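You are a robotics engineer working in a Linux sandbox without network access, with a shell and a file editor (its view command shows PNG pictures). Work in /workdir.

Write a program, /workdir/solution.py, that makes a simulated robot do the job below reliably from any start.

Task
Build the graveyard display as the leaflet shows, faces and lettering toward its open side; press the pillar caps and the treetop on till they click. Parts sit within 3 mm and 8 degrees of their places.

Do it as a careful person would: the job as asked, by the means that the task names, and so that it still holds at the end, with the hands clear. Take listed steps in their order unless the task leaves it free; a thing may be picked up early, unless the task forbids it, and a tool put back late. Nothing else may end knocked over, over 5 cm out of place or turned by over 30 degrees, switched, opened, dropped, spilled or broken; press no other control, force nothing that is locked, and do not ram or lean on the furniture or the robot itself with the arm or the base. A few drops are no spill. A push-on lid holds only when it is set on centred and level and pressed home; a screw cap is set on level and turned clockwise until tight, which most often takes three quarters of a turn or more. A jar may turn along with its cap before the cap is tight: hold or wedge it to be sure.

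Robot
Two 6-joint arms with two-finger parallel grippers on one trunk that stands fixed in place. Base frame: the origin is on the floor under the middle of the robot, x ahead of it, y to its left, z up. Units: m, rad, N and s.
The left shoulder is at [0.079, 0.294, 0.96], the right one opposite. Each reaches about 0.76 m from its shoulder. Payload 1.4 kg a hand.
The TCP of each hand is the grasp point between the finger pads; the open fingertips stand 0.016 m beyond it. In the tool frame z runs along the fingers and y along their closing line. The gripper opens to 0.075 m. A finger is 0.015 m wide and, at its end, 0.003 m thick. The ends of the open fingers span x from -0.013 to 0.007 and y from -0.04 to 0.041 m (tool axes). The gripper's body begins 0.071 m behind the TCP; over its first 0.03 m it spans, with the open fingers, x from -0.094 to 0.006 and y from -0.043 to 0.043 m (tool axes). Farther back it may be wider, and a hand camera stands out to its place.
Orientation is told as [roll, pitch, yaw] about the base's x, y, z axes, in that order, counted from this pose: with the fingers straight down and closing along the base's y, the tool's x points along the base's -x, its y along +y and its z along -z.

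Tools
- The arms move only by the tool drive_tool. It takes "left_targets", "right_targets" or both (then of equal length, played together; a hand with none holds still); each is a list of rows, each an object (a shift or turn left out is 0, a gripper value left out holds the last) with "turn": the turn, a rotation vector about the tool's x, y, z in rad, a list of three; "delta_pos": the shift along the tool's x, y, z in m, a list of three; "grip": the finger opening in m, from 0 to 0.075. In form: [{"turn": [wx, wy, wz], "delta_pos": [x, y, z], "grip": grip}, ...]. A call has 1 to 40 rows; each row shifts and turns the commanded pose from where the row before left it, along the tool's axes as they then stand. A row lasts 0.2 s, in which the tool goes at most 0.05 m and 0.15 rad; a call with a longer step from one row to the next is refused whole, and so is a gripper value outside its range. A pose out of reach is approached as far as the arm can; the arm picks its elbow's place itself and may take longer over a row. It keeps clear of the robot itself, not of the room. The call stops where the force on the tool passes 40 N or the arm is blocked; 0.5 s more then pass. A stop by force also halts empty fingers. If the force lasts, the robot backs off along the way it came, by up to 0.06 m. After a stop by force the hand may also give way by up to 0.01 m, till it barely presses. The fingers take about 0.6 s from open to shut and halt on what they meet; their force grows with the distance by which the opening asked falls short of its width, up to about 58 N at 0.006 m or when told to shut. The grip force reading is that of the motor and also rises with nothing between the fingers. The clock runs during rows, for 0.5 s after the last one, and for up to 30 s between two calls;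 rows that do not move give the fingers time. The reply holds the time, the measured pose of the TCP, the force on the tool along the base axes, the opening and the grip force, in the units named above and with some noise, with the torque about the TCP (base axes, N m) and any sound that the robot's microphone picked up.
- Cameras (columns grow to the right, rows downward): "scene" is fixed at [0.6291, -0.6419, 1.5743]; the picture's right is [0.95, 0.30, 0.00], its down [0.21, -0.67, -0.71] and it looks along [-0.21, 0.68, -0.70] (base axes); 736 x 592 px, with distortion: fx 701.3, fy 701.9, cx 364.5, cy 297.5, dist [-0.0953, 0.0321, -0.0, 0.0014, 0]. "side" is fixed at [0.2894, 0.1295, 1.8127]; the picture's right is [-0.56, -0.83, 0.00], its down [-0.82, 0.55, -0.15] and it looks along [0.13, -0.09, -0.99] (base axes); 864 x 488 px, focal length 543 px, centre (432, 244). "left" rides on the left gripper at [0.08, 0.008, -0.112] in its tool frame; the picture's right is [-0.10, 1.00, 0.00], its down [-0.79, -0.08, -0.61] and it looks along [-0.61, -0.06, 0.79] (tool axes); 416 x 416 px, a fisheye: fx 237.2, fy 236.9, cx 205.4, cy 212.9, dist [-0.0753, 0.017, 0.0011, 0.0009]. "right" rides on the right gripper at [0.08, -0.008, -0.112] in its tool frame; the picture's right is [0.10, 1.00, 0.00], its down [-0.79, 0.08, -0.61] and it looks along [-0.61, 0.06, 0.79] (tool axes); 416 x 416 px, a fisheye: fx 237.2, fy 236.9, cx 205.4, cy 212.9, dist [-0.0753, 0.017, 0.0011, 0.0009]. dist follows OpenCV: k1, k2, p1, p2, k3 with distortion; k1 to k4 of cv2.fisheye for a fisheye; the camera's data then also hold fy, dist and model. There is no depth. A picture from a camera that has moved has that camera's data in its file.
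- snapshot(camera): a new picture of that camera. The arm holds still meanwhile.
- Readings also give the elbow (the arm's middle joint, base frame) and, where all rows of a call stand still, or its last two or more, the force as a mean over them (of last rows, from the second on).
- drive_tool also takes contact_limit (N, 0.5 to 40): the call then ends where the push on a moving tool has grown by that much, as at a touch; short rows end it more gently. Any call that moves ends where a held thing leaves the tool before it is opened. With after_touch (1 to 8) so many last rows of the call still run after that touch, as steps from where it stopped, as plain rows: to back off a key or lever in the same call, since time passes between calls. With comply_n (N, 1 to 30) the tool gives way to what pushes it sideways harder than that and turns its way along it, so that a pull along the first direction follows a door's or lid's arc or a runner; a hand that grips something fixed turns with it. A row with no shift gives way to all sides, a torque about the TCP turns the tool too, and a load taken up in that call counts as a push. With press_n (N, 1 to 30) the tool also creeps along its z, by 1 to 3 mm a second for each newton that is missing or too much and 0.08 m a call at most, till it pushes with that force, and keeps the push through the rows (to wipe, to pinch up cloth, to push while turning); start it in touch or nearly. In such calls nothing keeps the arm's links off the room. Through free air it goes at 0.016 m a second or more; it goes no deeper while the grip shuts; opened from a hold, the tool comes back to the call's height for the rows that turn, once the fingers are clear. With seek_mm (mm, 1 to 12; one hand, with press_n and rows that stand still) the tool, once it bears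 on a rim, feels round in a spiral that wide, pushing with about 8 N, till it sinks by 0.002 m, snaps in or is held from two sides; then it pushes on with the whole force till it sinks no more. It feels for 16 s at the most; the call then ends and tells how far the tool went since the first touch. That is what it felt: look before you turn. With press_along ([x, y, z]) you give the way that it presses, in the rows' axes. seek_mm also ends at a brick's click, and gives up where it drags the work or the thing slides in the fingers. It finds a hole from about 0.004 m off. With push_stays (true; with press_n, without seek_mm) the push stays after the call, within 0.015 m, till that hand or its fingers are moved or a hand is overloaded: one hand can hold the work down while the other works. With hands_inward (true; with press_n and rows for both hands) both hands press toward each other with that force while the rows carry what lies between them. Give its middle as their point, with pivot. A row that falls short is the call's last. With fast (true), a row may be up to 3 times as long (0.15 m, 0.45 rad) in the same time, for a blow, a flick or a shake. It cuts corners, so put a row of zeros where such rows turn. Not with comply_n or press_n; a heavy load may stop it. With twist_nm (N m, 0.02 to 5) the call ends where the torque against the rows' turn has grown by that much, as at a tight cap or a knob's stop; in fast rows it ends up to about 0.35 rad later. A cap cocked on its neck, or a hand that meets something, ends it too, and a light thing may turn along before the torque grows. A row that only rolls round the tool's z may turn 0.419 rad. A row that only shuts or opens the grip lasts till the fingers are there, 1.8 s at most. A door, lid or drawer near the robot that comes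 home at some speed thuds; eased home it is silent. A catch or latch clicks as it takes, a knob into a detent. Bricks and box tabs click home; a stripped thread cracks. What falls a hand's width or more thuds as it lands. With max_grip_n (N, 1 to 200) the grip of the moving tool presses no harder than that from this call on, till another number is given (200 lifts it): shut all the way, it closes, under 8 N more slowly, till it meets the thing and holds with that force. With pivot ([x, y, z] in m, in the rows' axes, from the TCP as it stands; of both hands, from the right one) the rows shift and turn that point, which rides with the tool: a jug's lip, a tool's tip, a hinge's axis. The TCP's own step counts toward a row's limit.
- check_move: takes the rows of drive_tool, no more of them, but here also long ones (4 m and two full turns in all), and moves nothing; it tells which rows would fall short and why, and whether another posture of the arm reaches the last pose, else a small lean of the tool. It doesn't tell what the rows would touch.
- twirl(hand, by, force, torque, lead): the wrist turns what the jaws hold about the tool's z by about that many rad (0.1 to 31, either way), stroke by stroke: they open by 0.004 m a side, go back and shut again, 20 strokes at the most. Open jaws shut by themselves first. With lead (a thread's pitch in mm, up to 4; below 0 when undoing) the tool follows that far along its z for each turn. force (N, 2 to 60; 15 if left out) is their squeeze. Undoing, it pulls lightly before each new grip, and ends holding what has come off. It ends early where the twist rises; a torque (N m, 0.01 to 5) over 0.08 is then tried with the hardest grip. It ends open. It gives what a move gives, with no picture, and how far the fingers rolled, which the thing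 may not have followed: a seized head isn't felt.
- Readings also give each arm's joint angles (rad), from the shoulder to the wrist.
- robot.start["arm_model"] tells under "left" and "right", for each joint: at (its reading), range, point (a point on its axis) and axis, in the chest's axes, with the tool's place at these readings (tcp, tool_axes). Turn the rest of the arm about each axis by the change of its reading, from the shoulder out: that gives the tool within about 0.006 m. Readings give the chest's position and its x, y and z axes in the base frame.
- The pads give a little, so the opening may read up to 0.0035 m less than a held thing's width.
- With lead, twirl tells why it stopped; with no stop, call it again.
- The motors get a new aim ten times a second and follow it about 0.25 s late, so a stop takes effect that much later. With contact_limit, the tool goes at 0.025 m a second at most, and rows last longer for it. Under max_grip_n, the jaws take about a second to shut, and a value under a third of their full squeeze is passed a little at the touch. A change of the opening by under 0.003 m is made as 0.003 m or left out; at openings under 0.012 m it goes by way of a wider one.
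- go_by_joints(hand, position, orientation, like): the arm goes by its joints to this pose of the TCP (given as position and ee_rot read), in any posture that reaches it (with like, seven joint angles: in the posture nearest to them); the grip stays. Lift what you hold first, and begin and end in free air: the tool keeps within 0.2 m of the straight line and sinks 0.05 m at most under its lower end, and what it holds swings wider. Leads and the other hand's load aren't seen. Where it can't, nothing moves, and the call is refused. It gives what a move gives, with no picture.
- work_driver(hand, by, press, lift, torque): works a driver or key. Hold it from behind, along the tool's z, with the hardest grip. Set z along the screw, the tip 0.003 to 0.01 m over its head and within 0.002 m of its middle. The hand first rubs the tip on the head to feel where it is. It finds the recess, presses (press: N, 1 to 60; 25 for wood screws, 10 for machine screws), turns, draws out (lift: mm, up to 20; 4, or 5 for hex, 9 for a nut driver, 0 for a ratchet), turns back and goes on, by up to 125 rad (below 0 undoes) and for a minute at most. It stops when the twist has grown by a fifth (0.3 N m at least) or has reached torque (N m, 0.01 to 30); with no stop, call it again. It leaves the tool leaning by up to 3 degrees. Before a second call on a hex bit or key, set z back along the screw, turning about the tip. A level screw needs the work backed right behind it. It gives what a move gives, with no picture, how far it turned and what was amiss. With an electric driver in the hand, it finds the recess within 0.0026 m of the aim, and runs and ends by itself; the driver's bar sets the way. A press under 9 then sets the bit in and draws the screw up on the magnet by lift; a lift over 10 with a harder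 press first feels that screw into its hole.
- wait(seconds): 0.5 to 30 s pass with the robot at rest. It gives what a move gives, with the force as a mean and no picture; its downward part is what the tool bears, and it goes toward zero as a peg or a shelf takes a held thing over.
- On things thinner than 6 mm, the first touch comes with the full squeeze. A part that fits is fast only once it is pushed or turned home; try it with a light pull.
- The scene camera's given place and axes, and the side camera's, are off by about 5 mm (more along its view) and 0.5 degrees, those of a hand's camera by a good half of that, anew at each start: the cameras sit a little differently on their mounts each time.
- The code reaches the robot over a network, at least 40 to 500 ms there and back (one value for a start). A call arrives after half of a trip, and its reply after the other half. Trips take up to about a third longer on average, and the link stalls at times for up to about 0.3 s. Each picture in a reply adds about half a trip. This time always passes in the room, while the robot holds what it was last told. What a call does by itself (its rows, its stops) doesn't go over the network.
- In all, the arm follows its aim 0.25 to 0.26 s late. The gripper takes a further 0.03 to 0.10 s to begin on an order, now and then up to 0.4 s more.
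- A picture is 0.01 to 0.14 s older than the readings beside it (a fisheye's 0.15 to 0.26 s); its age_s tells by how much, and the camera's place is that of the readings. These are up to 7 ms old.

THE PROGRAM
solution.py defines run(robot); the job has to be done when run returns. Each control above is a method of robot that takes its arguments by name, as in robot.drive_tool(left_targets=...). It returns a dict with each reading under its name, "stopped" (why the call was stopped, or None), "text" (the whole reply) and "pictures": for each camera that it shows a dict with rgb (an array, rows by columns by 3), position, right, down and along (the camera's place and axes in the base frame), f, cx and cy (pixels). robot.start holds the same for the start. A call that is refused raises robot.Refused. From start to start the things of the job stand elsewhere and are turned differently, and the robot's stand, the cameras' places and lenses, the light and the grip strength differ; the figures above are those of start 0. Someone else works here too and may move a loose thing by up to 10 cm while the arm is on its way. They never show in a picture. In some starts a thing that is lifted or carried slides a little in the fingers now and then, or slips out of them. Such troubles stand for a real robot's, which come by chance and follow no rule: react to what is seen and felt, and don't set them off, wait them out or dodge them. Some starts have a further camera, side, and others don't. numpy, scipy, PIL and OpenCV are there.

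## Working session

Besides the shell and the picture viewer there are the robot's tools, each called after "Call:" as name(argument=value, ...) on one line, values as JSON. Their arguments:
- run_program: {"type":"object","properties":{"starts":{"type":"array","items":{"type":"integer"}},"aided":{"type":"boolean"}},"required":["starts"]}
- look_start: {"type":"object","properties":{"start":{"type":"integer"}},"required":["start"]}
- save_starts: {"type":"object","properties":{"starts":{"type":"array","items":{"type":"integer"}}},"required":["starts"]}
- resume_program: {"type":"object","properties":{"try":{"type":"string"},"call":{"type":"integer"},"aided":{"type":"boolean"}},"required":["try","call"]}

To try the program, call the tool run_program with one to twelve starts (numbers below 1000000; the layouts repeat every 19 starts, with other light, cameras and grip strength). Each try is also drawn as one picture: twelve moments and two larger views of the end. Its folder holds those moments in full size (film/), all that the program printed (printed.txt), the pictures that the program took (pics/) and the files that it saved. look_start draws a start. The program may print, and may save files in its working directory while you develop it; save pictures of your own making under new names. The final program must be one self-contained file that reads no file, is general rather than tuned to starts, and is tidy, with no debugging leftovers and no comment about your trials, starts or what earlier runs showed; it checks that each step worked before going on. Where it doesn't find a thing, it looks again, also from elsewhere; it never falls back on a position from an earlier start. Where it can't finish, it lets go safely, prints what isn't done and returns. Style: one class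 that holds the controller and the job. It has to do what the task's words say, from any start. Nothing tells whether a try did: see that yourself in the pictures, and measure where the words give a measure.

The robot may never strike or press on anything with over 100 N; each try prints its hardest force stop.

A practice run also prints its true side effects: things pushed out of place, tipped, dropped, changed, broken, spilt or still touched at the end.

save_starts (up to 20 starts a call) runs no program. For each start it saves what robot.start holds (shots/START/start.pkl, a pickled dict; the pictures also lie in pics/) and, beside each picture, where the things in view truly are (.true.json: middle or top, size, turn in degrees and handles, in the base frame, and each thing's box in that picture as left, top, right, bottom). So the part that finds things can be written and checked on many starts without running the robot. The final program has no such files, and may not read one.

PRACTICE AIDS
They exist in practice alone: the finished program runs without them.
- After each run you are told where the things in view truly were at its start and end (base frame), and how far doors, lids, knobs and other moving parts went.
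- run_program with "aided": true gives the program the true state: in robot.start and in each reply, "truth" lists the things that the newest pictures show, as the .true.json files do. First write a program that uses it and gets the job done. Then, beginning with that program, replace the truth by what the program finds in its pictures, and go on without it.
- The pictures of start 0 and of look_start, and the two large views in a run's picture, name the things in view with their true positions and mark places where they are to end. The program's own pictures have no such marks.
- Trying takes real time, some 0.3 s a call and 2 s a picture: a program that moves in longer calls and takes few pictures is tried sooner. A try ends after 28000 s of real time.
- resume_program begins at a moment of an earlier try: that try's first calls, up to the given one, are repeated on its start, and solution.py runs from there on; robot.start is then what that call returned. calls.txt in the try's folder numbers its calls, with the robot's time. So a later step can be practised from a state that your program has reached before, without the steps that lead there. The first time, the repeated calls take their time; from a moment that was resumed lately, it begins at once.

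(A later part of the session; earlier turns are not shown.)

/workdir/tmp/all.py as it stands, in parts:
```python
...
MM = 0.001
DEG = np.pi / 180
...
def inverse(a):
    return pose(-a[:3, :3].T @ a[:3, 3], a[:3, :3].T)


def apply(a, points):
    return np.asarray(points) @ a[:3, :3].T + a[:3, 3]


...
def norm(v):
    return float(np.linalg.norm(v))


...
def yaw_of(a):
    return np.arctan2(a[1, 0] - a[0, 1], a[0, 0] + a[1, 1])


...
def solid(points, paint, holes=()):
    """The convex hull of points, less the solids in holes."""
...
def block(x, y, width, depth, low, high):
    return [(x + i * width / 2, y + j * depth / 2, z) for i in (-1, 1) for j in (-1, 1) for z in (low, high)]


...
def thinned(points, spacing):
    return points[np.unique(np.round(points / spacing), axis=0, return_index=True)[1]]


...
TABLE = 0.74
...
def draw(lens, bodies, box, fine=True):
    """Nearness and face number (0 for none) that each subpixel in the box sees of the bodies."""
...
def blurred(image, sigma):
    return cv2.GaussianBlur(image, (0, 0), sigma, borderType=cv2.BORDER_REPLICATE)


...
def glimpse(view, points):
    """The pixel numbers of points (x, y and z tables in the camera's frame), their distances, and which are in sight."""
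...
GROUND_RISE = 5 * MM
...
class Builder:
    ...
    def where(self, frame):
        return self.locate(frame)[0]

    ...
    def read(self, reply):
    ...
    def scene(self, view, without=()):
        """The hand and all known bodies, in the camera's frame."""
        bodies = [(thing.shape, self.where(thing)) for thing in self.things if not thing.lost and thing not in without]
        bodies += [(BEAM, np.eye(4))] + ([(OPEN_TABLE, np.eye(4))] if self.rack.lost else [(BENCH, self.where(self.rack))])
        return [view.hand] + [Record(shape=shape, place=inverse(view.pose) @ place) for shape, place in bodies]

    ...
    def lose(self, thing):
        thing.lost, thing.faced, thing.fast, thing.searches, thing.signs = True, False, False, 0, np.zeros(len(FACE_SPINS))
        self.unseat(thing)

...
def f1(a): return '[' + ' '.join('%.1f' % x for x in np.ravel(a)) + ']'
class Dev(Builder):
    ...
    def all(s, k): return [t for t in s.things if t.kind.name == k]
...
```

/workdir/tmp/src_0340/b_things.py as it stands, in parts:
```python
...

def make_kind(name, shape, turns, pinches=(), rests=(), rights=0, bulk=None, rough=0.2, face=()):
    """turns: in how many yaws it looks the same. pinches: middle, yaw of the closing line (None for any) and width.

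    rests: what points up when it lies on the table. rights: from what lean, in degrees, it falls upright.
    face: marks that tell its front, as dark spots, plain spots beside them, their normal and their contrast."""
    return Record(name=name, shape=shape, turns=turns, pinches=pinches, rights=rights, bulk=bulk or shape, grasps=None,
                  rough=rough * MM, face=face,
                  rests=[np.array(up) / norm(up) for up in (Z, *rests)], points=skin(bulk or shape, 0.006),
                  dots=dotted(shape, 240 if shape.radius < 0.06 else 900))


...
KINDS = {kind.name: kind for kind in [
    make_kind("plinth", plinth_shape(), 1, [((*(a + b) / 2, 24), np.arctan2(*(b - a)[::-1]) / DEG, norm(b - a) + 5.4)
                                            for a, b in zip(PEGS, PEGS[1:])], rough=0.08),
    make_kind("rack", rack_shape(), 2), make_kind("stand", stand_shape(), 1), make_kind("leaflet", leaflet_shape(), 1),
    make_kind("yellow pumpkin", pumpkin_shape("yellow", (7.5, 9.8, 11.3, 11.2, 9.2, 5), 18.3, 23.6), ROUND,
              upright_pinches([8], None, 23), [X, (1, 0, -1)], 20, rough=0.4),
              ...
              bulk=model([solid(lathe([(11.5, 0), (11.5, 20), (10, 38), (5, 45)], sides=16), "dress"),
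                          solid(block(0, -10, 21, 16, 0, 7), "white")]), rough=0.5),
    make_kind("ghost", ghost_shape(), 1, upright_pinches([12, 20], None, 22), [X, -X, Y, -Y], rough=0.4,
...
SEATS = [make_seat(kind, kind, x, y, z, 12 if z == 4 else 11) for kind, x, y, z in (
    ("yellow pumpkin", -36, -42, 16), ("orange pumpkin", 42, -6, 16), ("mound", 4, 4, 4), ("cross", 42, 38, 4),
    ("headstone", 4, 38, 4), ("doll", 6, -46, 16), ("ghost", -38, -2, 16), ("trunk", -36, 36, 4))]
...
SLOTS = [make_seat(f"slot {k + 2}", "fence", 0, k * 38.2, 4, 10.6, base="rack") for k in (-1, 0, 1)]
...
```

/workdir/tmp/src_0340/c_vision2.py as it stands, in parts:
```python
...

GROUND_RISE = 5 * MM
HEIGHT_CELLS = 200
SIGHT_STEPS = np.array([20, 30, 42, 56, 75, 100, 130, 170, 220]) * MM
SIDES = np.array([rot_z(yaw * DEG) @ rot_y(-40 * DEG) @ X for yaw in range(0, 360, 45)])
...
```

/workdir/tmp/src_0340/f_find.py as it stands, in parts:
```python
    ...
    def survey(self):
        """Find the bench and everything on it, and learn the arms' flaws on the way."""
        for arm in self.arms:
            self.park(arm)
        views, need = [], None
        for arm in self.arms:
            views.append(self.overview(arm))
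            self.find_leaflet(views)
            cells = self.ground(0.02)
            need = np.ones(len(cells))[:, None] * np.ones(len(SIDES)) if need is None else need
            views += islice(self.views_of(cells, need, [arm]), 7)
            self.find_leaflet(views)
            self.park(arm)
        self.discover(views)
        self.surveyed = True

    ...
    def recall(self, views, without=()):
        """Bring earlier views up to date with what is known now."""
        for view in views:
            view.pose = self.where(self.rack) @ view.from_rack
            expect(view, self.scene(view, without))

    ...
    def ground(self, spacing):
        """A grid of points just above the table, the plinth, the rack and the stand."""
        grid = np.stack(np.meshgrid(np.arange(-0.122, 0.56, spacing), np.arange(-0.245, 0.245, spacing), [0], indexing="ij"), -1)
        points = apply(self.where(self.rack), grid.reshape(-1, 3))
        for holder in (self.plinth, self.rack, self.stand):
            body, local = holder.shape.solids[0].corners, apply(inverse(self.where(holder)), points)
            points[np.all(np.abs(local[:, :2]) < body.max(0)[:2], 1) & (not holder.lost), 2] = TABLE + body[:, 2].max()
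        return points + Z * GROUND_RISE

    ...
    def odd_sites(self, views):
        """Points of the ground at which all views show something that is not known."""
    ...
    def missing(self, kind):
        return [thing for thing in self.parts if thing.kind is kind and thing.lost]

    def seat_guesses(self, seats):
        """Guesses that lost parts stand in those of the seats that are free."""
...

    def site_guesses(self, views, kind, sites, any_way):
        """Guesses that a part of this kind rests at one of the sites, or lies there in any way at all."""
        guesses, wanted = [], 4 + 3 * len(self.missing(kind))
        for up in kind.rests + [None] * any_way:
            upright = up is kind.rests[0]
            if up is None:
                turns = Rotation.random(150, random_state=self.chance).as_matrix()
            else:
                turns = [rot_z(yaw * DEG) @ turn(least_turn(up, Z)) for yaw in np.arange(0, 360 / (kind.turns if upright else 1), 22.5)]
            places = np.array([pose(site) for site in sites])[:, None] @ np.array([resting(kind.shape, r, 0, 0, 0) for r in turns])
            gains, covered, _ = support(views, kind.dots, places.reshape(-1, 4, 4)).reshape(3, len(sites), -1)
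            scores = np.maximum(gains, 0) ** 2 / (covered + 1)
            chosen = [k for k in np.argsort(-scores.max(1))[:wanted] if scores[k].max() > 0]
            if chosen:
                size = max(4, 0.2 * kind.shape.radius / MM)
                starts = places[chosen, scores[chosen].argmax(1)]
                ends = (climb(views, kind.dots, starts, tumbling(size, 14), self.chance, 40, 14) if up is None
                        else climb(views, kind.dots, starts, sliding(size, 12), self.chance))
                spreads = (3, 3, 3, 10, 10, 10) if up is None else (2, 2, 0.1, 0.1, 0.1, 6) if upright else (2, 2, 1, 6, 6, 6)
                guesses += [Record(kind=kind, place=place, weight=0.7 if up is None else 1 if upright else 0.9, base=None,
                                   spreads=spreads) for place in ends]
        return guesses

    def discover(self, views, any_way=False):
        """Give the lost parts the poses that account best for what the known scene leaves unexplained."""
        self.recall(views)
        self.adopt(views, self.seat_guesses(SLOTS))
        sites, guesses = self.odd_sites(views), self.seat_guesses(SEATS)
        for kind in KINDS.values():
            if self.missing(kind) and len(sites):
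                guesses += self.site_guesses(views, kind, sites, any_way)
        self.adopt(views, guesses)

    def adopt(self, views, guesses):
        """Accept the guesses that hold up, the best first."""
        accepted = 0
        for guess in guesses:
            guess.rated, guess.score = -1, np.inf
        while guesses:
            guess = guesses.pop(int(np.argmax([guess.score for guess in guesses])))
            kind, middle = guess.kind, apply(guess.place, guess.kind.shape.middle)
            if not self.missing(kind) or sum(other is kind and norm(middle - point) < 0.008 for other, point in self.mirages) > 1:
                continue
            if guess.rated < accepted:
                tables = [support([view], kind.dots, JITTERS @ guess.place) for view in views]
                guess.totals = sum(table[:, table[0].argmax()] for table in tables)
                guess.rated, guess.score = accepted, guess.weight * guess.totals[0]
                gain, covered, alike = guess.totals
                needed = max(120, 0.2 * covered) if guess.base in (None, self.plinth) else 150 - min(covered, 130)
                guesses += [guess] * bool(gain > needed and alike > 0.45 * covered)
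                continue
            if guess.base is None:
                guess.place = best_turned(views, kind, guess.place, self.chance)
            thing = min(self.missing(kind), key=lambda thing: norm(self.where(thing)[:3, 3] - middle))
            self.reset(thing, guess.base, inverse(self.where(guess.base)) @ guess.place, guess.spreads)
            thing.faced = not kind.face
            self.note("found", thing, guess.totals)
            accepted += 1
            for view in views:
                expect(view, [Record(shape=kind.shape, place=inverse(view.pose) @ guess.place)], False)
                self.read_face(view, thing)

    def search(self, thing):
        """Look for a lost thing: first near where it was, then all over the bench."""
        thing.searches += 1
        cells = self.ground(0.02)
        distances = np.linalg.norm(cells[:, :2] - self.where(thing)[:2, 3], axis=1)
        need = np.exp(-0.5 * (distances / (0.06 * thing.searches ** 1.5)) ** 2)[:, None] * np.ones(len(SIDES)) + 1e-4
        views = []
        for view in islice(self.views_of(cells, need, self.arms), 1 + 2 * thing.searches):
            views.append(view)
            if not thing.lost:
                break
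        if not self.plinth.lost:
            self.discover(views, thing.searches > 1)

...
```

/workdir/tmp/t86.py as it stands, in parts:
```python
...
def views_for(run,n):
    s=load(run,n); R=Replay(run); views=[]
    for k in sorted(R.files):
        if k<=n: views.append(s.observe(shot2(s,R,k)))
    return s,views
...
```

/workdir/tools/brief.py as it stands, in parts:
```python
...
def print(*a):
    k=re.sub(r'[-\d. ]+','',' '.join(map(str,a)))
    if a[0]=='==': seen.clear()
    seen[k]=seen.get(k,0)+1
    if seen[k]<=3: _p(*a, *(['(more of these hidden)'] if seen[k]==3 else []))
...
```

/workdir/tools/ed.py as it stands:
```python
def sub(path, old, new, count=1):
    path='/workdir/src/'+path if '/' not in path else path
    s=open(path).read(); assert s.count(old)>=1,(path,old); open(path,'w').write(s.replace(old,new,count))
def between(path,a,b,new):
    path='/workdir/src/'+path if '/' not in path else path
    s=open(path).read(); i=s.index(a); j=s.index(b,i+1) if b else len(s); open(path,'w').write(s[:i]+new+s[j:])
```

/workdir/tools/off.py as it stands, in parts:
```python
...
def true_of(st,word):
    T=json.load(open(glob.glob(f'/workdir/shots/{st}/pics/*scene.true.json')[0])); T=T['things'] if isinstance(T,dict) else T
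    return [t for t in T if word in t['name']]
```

```bash
cd /workdir; PYTHONPATH=tools python - <<'E'
from ed import *
f='f_find.py'
between(f,'    def odd_sites(self','    def missing(','''    def odd_sites(self, views, thorough):
        """Points of the ground over which the views show something that is not known: the middles of such spots, or all."""
        points, oddness = self.ground(0.003), 0
        for rise in (0, 0.025)[:1 + thorough]:
            totals = 0
            for view in views:
                pixels, distances, clear = glimpse(view, apply(inverse(view.pose), points + Z * rise).T)
                weights = clear / np.maximum(distances, 0.2) ** 3 * np.where(view.explained[pixels] == 0.75, 0.2, 1)
                totals = totals + np.array([weights * (1 - view.explained[pixels]), weights])
            odd = (totals[0] > (0.6 if thorough else 0.8) * (totals[1] + 3)).reshape(len(np.arange(-0.122, 0.56, 0.003)), -1)
            oddness = np.maximum(oddness, blurred(odd.astype(np.float32), 2.0))
        peaks = maximum_filter(oddness, 5 + 2 * thorough)
        if not thorough:
            return thinned(points[((oddness == peaks) & (oddness > 0.45)).ravel()], 0.008) - Z * GROUND_RISE
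        points, peaks = (table.reshape(*odd.shape, -1)[::2, ::2].reshape(-1, table.size // odd.size) for table in (points, peaks))
        best = np.argsort(-peaks[:, 0])[:500]
        return points[best[peaks[best, 0] > 0.3]] - Z * GROUND_RISE

''')
E
cat > tmp/t88.py <<'E'
import sys; sys.argv=['x']
exec(open('/workdir/tmp/t86.py').read())
ims=[]
for run,st,n in (('039_start18',18,36),('038_start10',10,38),('038_start3',3,36),('039_start17',17,36)):
    s,views=views_for(run,n); s.recall(views); d=true_of(st,'doll')[0]; P=true_of(st,'plinth')[0]
    c=np.array(d['centre'])-P['centre']+s.where(s.plinth)[:3,3]; c[2]=TABLE
    sites=s.odd_sites(views,True); print(run,len(sites),'nearest',f1(np.sort(np.linalg.norm(sites-c,axis=1))[:4]*1e3))
    im=np.zeros((270,360,3),np.uint8); I=inverse(s.where(s.rack)); px=lambda p:tuple(((apply(I,p)[:2]*[1,-1]+(.14,.27))*500).astype(int))
    for t in s.things:
        if not t.lost:
            for p in apply(s.where(t),t.kind.points)[::3]: cv2.circle(im,px(p),0,(90,90,90))
    for p in sites: cv2.circle(im,px(p),1,(0,255,255),-1)
    cv2.circle(im,px(c),6,(0,0,255)); ims.append(im)
cv2.imwrite('/workdir/tmp/a.png',np.hstack(ims))
E
python tmp/t88.py
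```

```text
/workdir/runs/039_start18/state_0036.pkl
039_start18 500 nearest [1.8 4.8 4.9 6.6]
/workdir/runs/038_start10/state_0038.pkl
038_start10 500 nearest [2.3 3.8 5.8 6.5]
/workdir/runs/038_start3/state_0036.pkl
038_start3 500 nearest [2.6 3.6 5.8 6.2]
/workdir/runs/039_start17/state_0036.pkl
039_start17 500 nearest [3.5 3.9 4.7 5.0]
```

View /workdir/tmp/a.png

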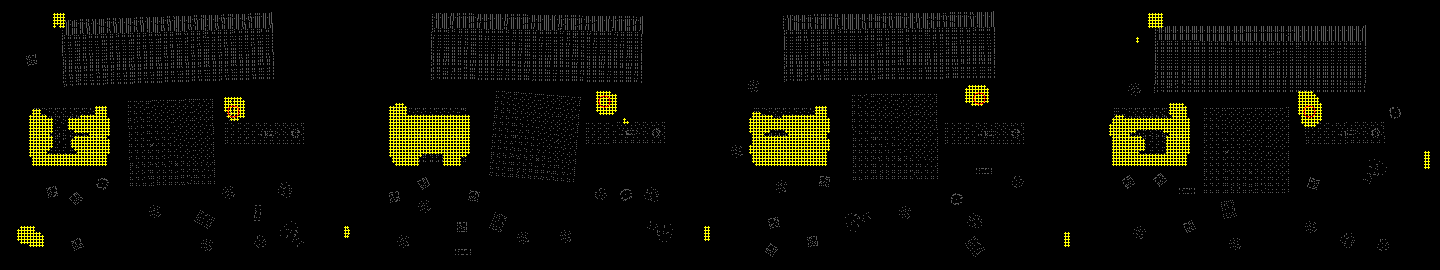

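```bash
cd /workdir; PYTHONPATH=tools python - <<'E'
from ed import *
f='f_find.py'
between(f,'    def odd_sites(self','    def missing(','''    def odd_sites(self, views, thorough):
        """Points of the ground over which the views show something that is not known: the middles of such spots, or all."""
        ground, totals = self.ground(0.003), 0
        points = np.vstack([ground, ground + Z * 0.025]) if thorough else ground
        for view in views:
            panels = [Record(shape=thing.kind.bulk, place=inverse(view.pose) @ self.where(thing))
                      for thing in self.parts if thing.kind.name == "fence" and not thing.lost]
            barred = maximum_filter(draw(view.lens, panels, (0, 0, view.lens.width, view.lens.height), False)[1][0], 5).ravel()
            pixels, distances, clear = glimpse(view, apply(inverse(view.pose), points).T)
            vague = (barred[pixels] > 0) | (view.explained[pixels] == 0.75)
            weights = clear / np.maximum(distances, 0.2) ** 3
            totals = totals + weights * np.where(vague, [[0], [0.15]], [1 - view.explained[pixels], np.ones(len(points))])
        odd = (totals[0] > (0.6 if thorough else 0.8) * (totals[1] + 3)).reshape(1 + thorough, GROUND_COLUMNS, -1).any(0)
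        odd = blurred(odd.astype(np.float32), 2.0)
        if not thorough:
            return thinned(ground[((odd == maximum_filter(odd, 5)) & (odd > 0.45)).ravel()], 0.008) - Z * GROUND_RISE
        ground, odd = ground.reshape(*odd.shape, 3)[::2, ::2].reshape(-1, 3), maximum_filter(odd, 5)[::2, ::2].ravel()
        return ground[[k for k in np.argsort(-odd)[:250] if odd[k] > 0.4]] - Z * GROUND_RISE

''')
sub(f,'np.meshgrid(np.arange(-0.122, 0.56, spacing), np','np.meshgrid(np.arange(-0.122, 0.56, spacing), np')
between(f,'    def site_guesses(self','            upright = up is','''    def site_guesses(self, views, kind, sites, ups):
        """Guesses that a part of this kind rests at one of the sites with one of these sides up (None for any)."""
        guesses, wanted = [], 4 + 3 * len(self.missing(kind))
        for up in ups:
''')
between(f,'    def discover(self','    def adopt(','''    def discover(self, views, thorough, any_way=False):
        """Give the lost parts the poses that account best for what the known scene leaves unexplained.

        A quick search takes only plain cases of parts that rest as they usually do."""
        self.recall(views)
        self.adopt(views, self.seat_guesses(SLOTS))
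        sites, guesses = self.odd_sites(views, thorough), self.seat_guesses(SEATS)
        for kind in KINDS.values():
            if self.missing(kind) and len(sites):
                usual = kind.rests[1:2] if kind.name == "treetop" else kind.rests[:1]
                guesses += self.site_guesses(views, kind, sites, kind.rests + [None] * any_way if thorough else usual)
        self.adopt(views, guesses, 0.2 if thorough else 0.45)

''')
sub(f,'def adopt(self, views, guesses):','def adopt(self, views, guesses, share=0.2):')
sub(f,'needed = max(120, 0.2 * covered) if','needed = kind.vivid * max(120, share * covered) if')
sub(f,'        self.discover(views)\n','''        self.discover(views, False)
        if any(thing.lost for thing in self.parts):
            self.discover(views, True)
''')
sub(f,'self.discover(views, thing.searches > 1)','self.discover(views, True, thing.searches > 1)')
sub('c_vision2.py','GROUND_RISE = 5 * MM\n','GROUND_RISE = 5 * MM\nGROUND_COLUMNS = len(np.arange(-0.122, 0.56, 0.003))\n')
f='b_things.py'
sub(f,'rough=0.2, face=()):','rough=0.2, vivid=1.0, face=()):')
sub(f,'rough=rough * MM, face=face,','rough=rough * MM, vivid=vivid, face=face,')
sub(f,'solid(block(0, -10, 21, 16, 0, 7), "white")]), rough=0.5),','solid(block(0, -10, 21, 16, 0, 7), "white")]), rough=0.5, vivid=0.5),')
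sub(f,'''    face: marks''','''    rough: by how many mm the model is off. vivid: how well its paints stand out from the table.
    face: marks''')
E
cat > tmp/t88.py <<'E'
import sys; A=sys.argv[1:]; sys.argv=['x']
exec(open('/workdir/tmp/t86.py').read())
ALL={18:('039_start18',36),10:('038_start10',38),3:('038_start3',36),17:('039_start17',36),0:('037_start0',36),2:('037_start2',36),1:('037_start1',36),13:('037_start13',36),5:('037_start5',36),9:('037_start9',36),6:('038_start6',36),12:('039_start12',36)}
for st in map(int,A):
    run,n=ALL[st]; n=[x for x in [int(f[-8:-4]) for f in sorted(glob.glob(f'/workdir/runs/{run}/state_*'))] if x>25][0]
    s,views=views_for(run,n); old={id(t):(t.lost,s.where(t)) for t in s.parts}
    for t in s.parts:
        if t.parent is None: s.lose(t)
    log=[]; s.note=lambda w,*a: log.append((a[0],a[1])) if w=='found' else None
    t0=time.process_time(); s.discover(views,False); k=len(log); t1=time.process_time()
    if any(t.lost for t in s.parts): s.discover(views,True)
    out=[]
    for i,(t,g) in enumerate(log):
        lost,T=old[id(t)]; moved_=norm(apply(s.where(t),t.shape.middle)-apply(T,t.shape.middle))
        if i>=k or lost or moved_>.004: out.append(f"{'2nd ' if i>=k else ''}{t.kind.name} up{s.where(t)[2,2]:.1f} yaw{yaw_of(s.where(t))/DEG:.0f} g{g[0]/g[1]:.2f} {'new' if lost else 'moved %.0f'%(moved_*1e3)}")
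    print(st,'cpu %.0f %.0f'%(t1-t0,time.process_time()-t1),out,'lost',[t.kind.name for t in s.parts if t.lost],'doll yaw',true_of(st,'doll')[0]['yaw'],flush=True)
E
(python tmp/t88.py 18 10 3 17 0 2 > tmp/d1.txt 2>&1 &  python tmp/t88.py 1 13 5 9 6 12 > tmp/d2.txt 2>&1; wait); cat tmp/d1.txt tmp/d2.txt | grep -v state_ | cut -c1-300
```

```text
18 cpu 3 4 ['cap up1.0 yaw17 g0.81 moved 477', '2nd doll up1.0 yaw-99 g0.37 new'] lost [] doll yaw -107.0
10 cpu 3 4 ['2nd doll up1.0 yaw-57 g0.18 new'] lost [] doll yaw -59.0
3 cpu 3 3 ['2nd doll up1.0 yaw-50 g0.26 new'] lost [] doll yaw -49.0
17 cpu 3 6 ['2nd doll up1.0 yaw-140 g0.20 new', '2nd cap up1.0 yaw25 g0.73 moved 1'] lost [] doll yaw -144.0
0 cpu 3 4 ['2nd doll up1.0 yaw-50 g0.33 new'] lost [] doll yaw -45.0
2 cpu 3 8 ['cap up1.0 yaw10 g0.49 moved 446', '2nd doll up1.0 yaw133 g0.38 moved 1', '2nd headstone up0.0 yaw-29 g0.43 moved 1'] lost [] doll yaw 135.0
1 cpu 3 4 ['2nd treetop up0.1 yaw-92 g0.79 moved 1'] lost [] doll yaw 9.0
13 cpu 3 0 [] lost [] doll yaw -3.0
5 cpu 4 0 [] lost [] doll yaw -24.0
9 cpu 4 0 [] lost [] doll yaw -30.0
6 cpu 3 3 ['2nd treetop up0.1 yaw-46 g0.83 moved 1'] lost [] doll yaw -155.0
12 cpu 3 2 ['2nd pillar up1.0 yaw74 g0.37 moved 1'] lost [] doll yaw -76.0
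```

```bash
cd /workdir; grep "FOUND cap" runs/037_start2/printed.txt runs/039_start18/printed.txt | cut -c1-120; cat > tmp/t89.py <<'E'
import sys; sys.argv=['x']
exec(open('/workdir/tmp/t86.py').read())
s,views=views_for('037_start2',36)
for t in s.parts:
    if t.parent is None: s.lose(t)
s.note=lambda w,*a: print(f1(s.where(a[0])[:3,3]*1e3),f1(a[1])) if w=='found' and a[0].kind.name=='cap' else None
s.discover(views,False)
E
python tmp/t89.py; python - <<'E'
import cv2,glob
a=cv2.imread(glob.glob('/workdir/shots/2/pics/*scene.png')[0]); print(a.shape); cv2.imwrite('/workdir/tmp/a.png',cv2.resize(a[60:400,150:620],None,fx=2.2,fy=2.2,interpolation=cv2.INTER_CUBIC))
E
```

```text
runs/037_start2/printed.txt:36 FOUND cap [313.8 -45.2 740.0] up [0.0 0.0 1.0] yaw 10 [3224.8 3900.2 3730.3] 
runs/037_start2/printed.txt:36 FOUND cap [398.6 330.3 740.0] up [0.0 0.0 1.0] yaw -3 [2134.9 2560.7 2429.2] 
runs/037_start2/printed.txt:36 FOUND cap [271.8 340.7 740.0] up [0.0 0.0 1.0] yaw -22 [1209.9 1425.2 1370.4] 
runs/037_start2/printed.txt:36 FOUND cap [537.7 423.0 740.0] up [0.0 0.0 1.0] yaw -13 [1046.5 1424.5 1343.4] 
runs/039_start18/printed.txt:36 FOUND cap [430.1 -62.2 740.0] up [0.0 0.0 1.0] yaw 17 [3678.4 4368.1 4189.1] 
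runs/039_start18/printed.txt:36 FOUND cap [392.5 85.5 740.0] up [0.0 0.0 1.0] yaw 6 [3149.6 3731.9 3576.4] 
runs/039_start18/printed.txt:36 FOUND cap [325.2 -18.1 740.0] up [0.0 0.0 1.0] yaw -7 [2146.6 2655.6 2538.4] 
runs/039_start18/printed.txt:36 FOUND cap [584.7 -70.3 740.0] up [0.0 0.0 1.0] yaw 23 [760.2 2464.2 1510.8] 
/workdir/runs/037_start2/state_0036.pkl
[313.3 -44.8 740.0] [3261.3 3966.8 3793.6]
[397.5 330.4 740.0] [2132.7 2545.4 2418.1]
[541.7 -23.4 740.0] [1680.4 3402.4 2308.2]
[270.3 341.1 740.0] [1209.7 1423.8 1371.4]
(592, 736, 3)
```

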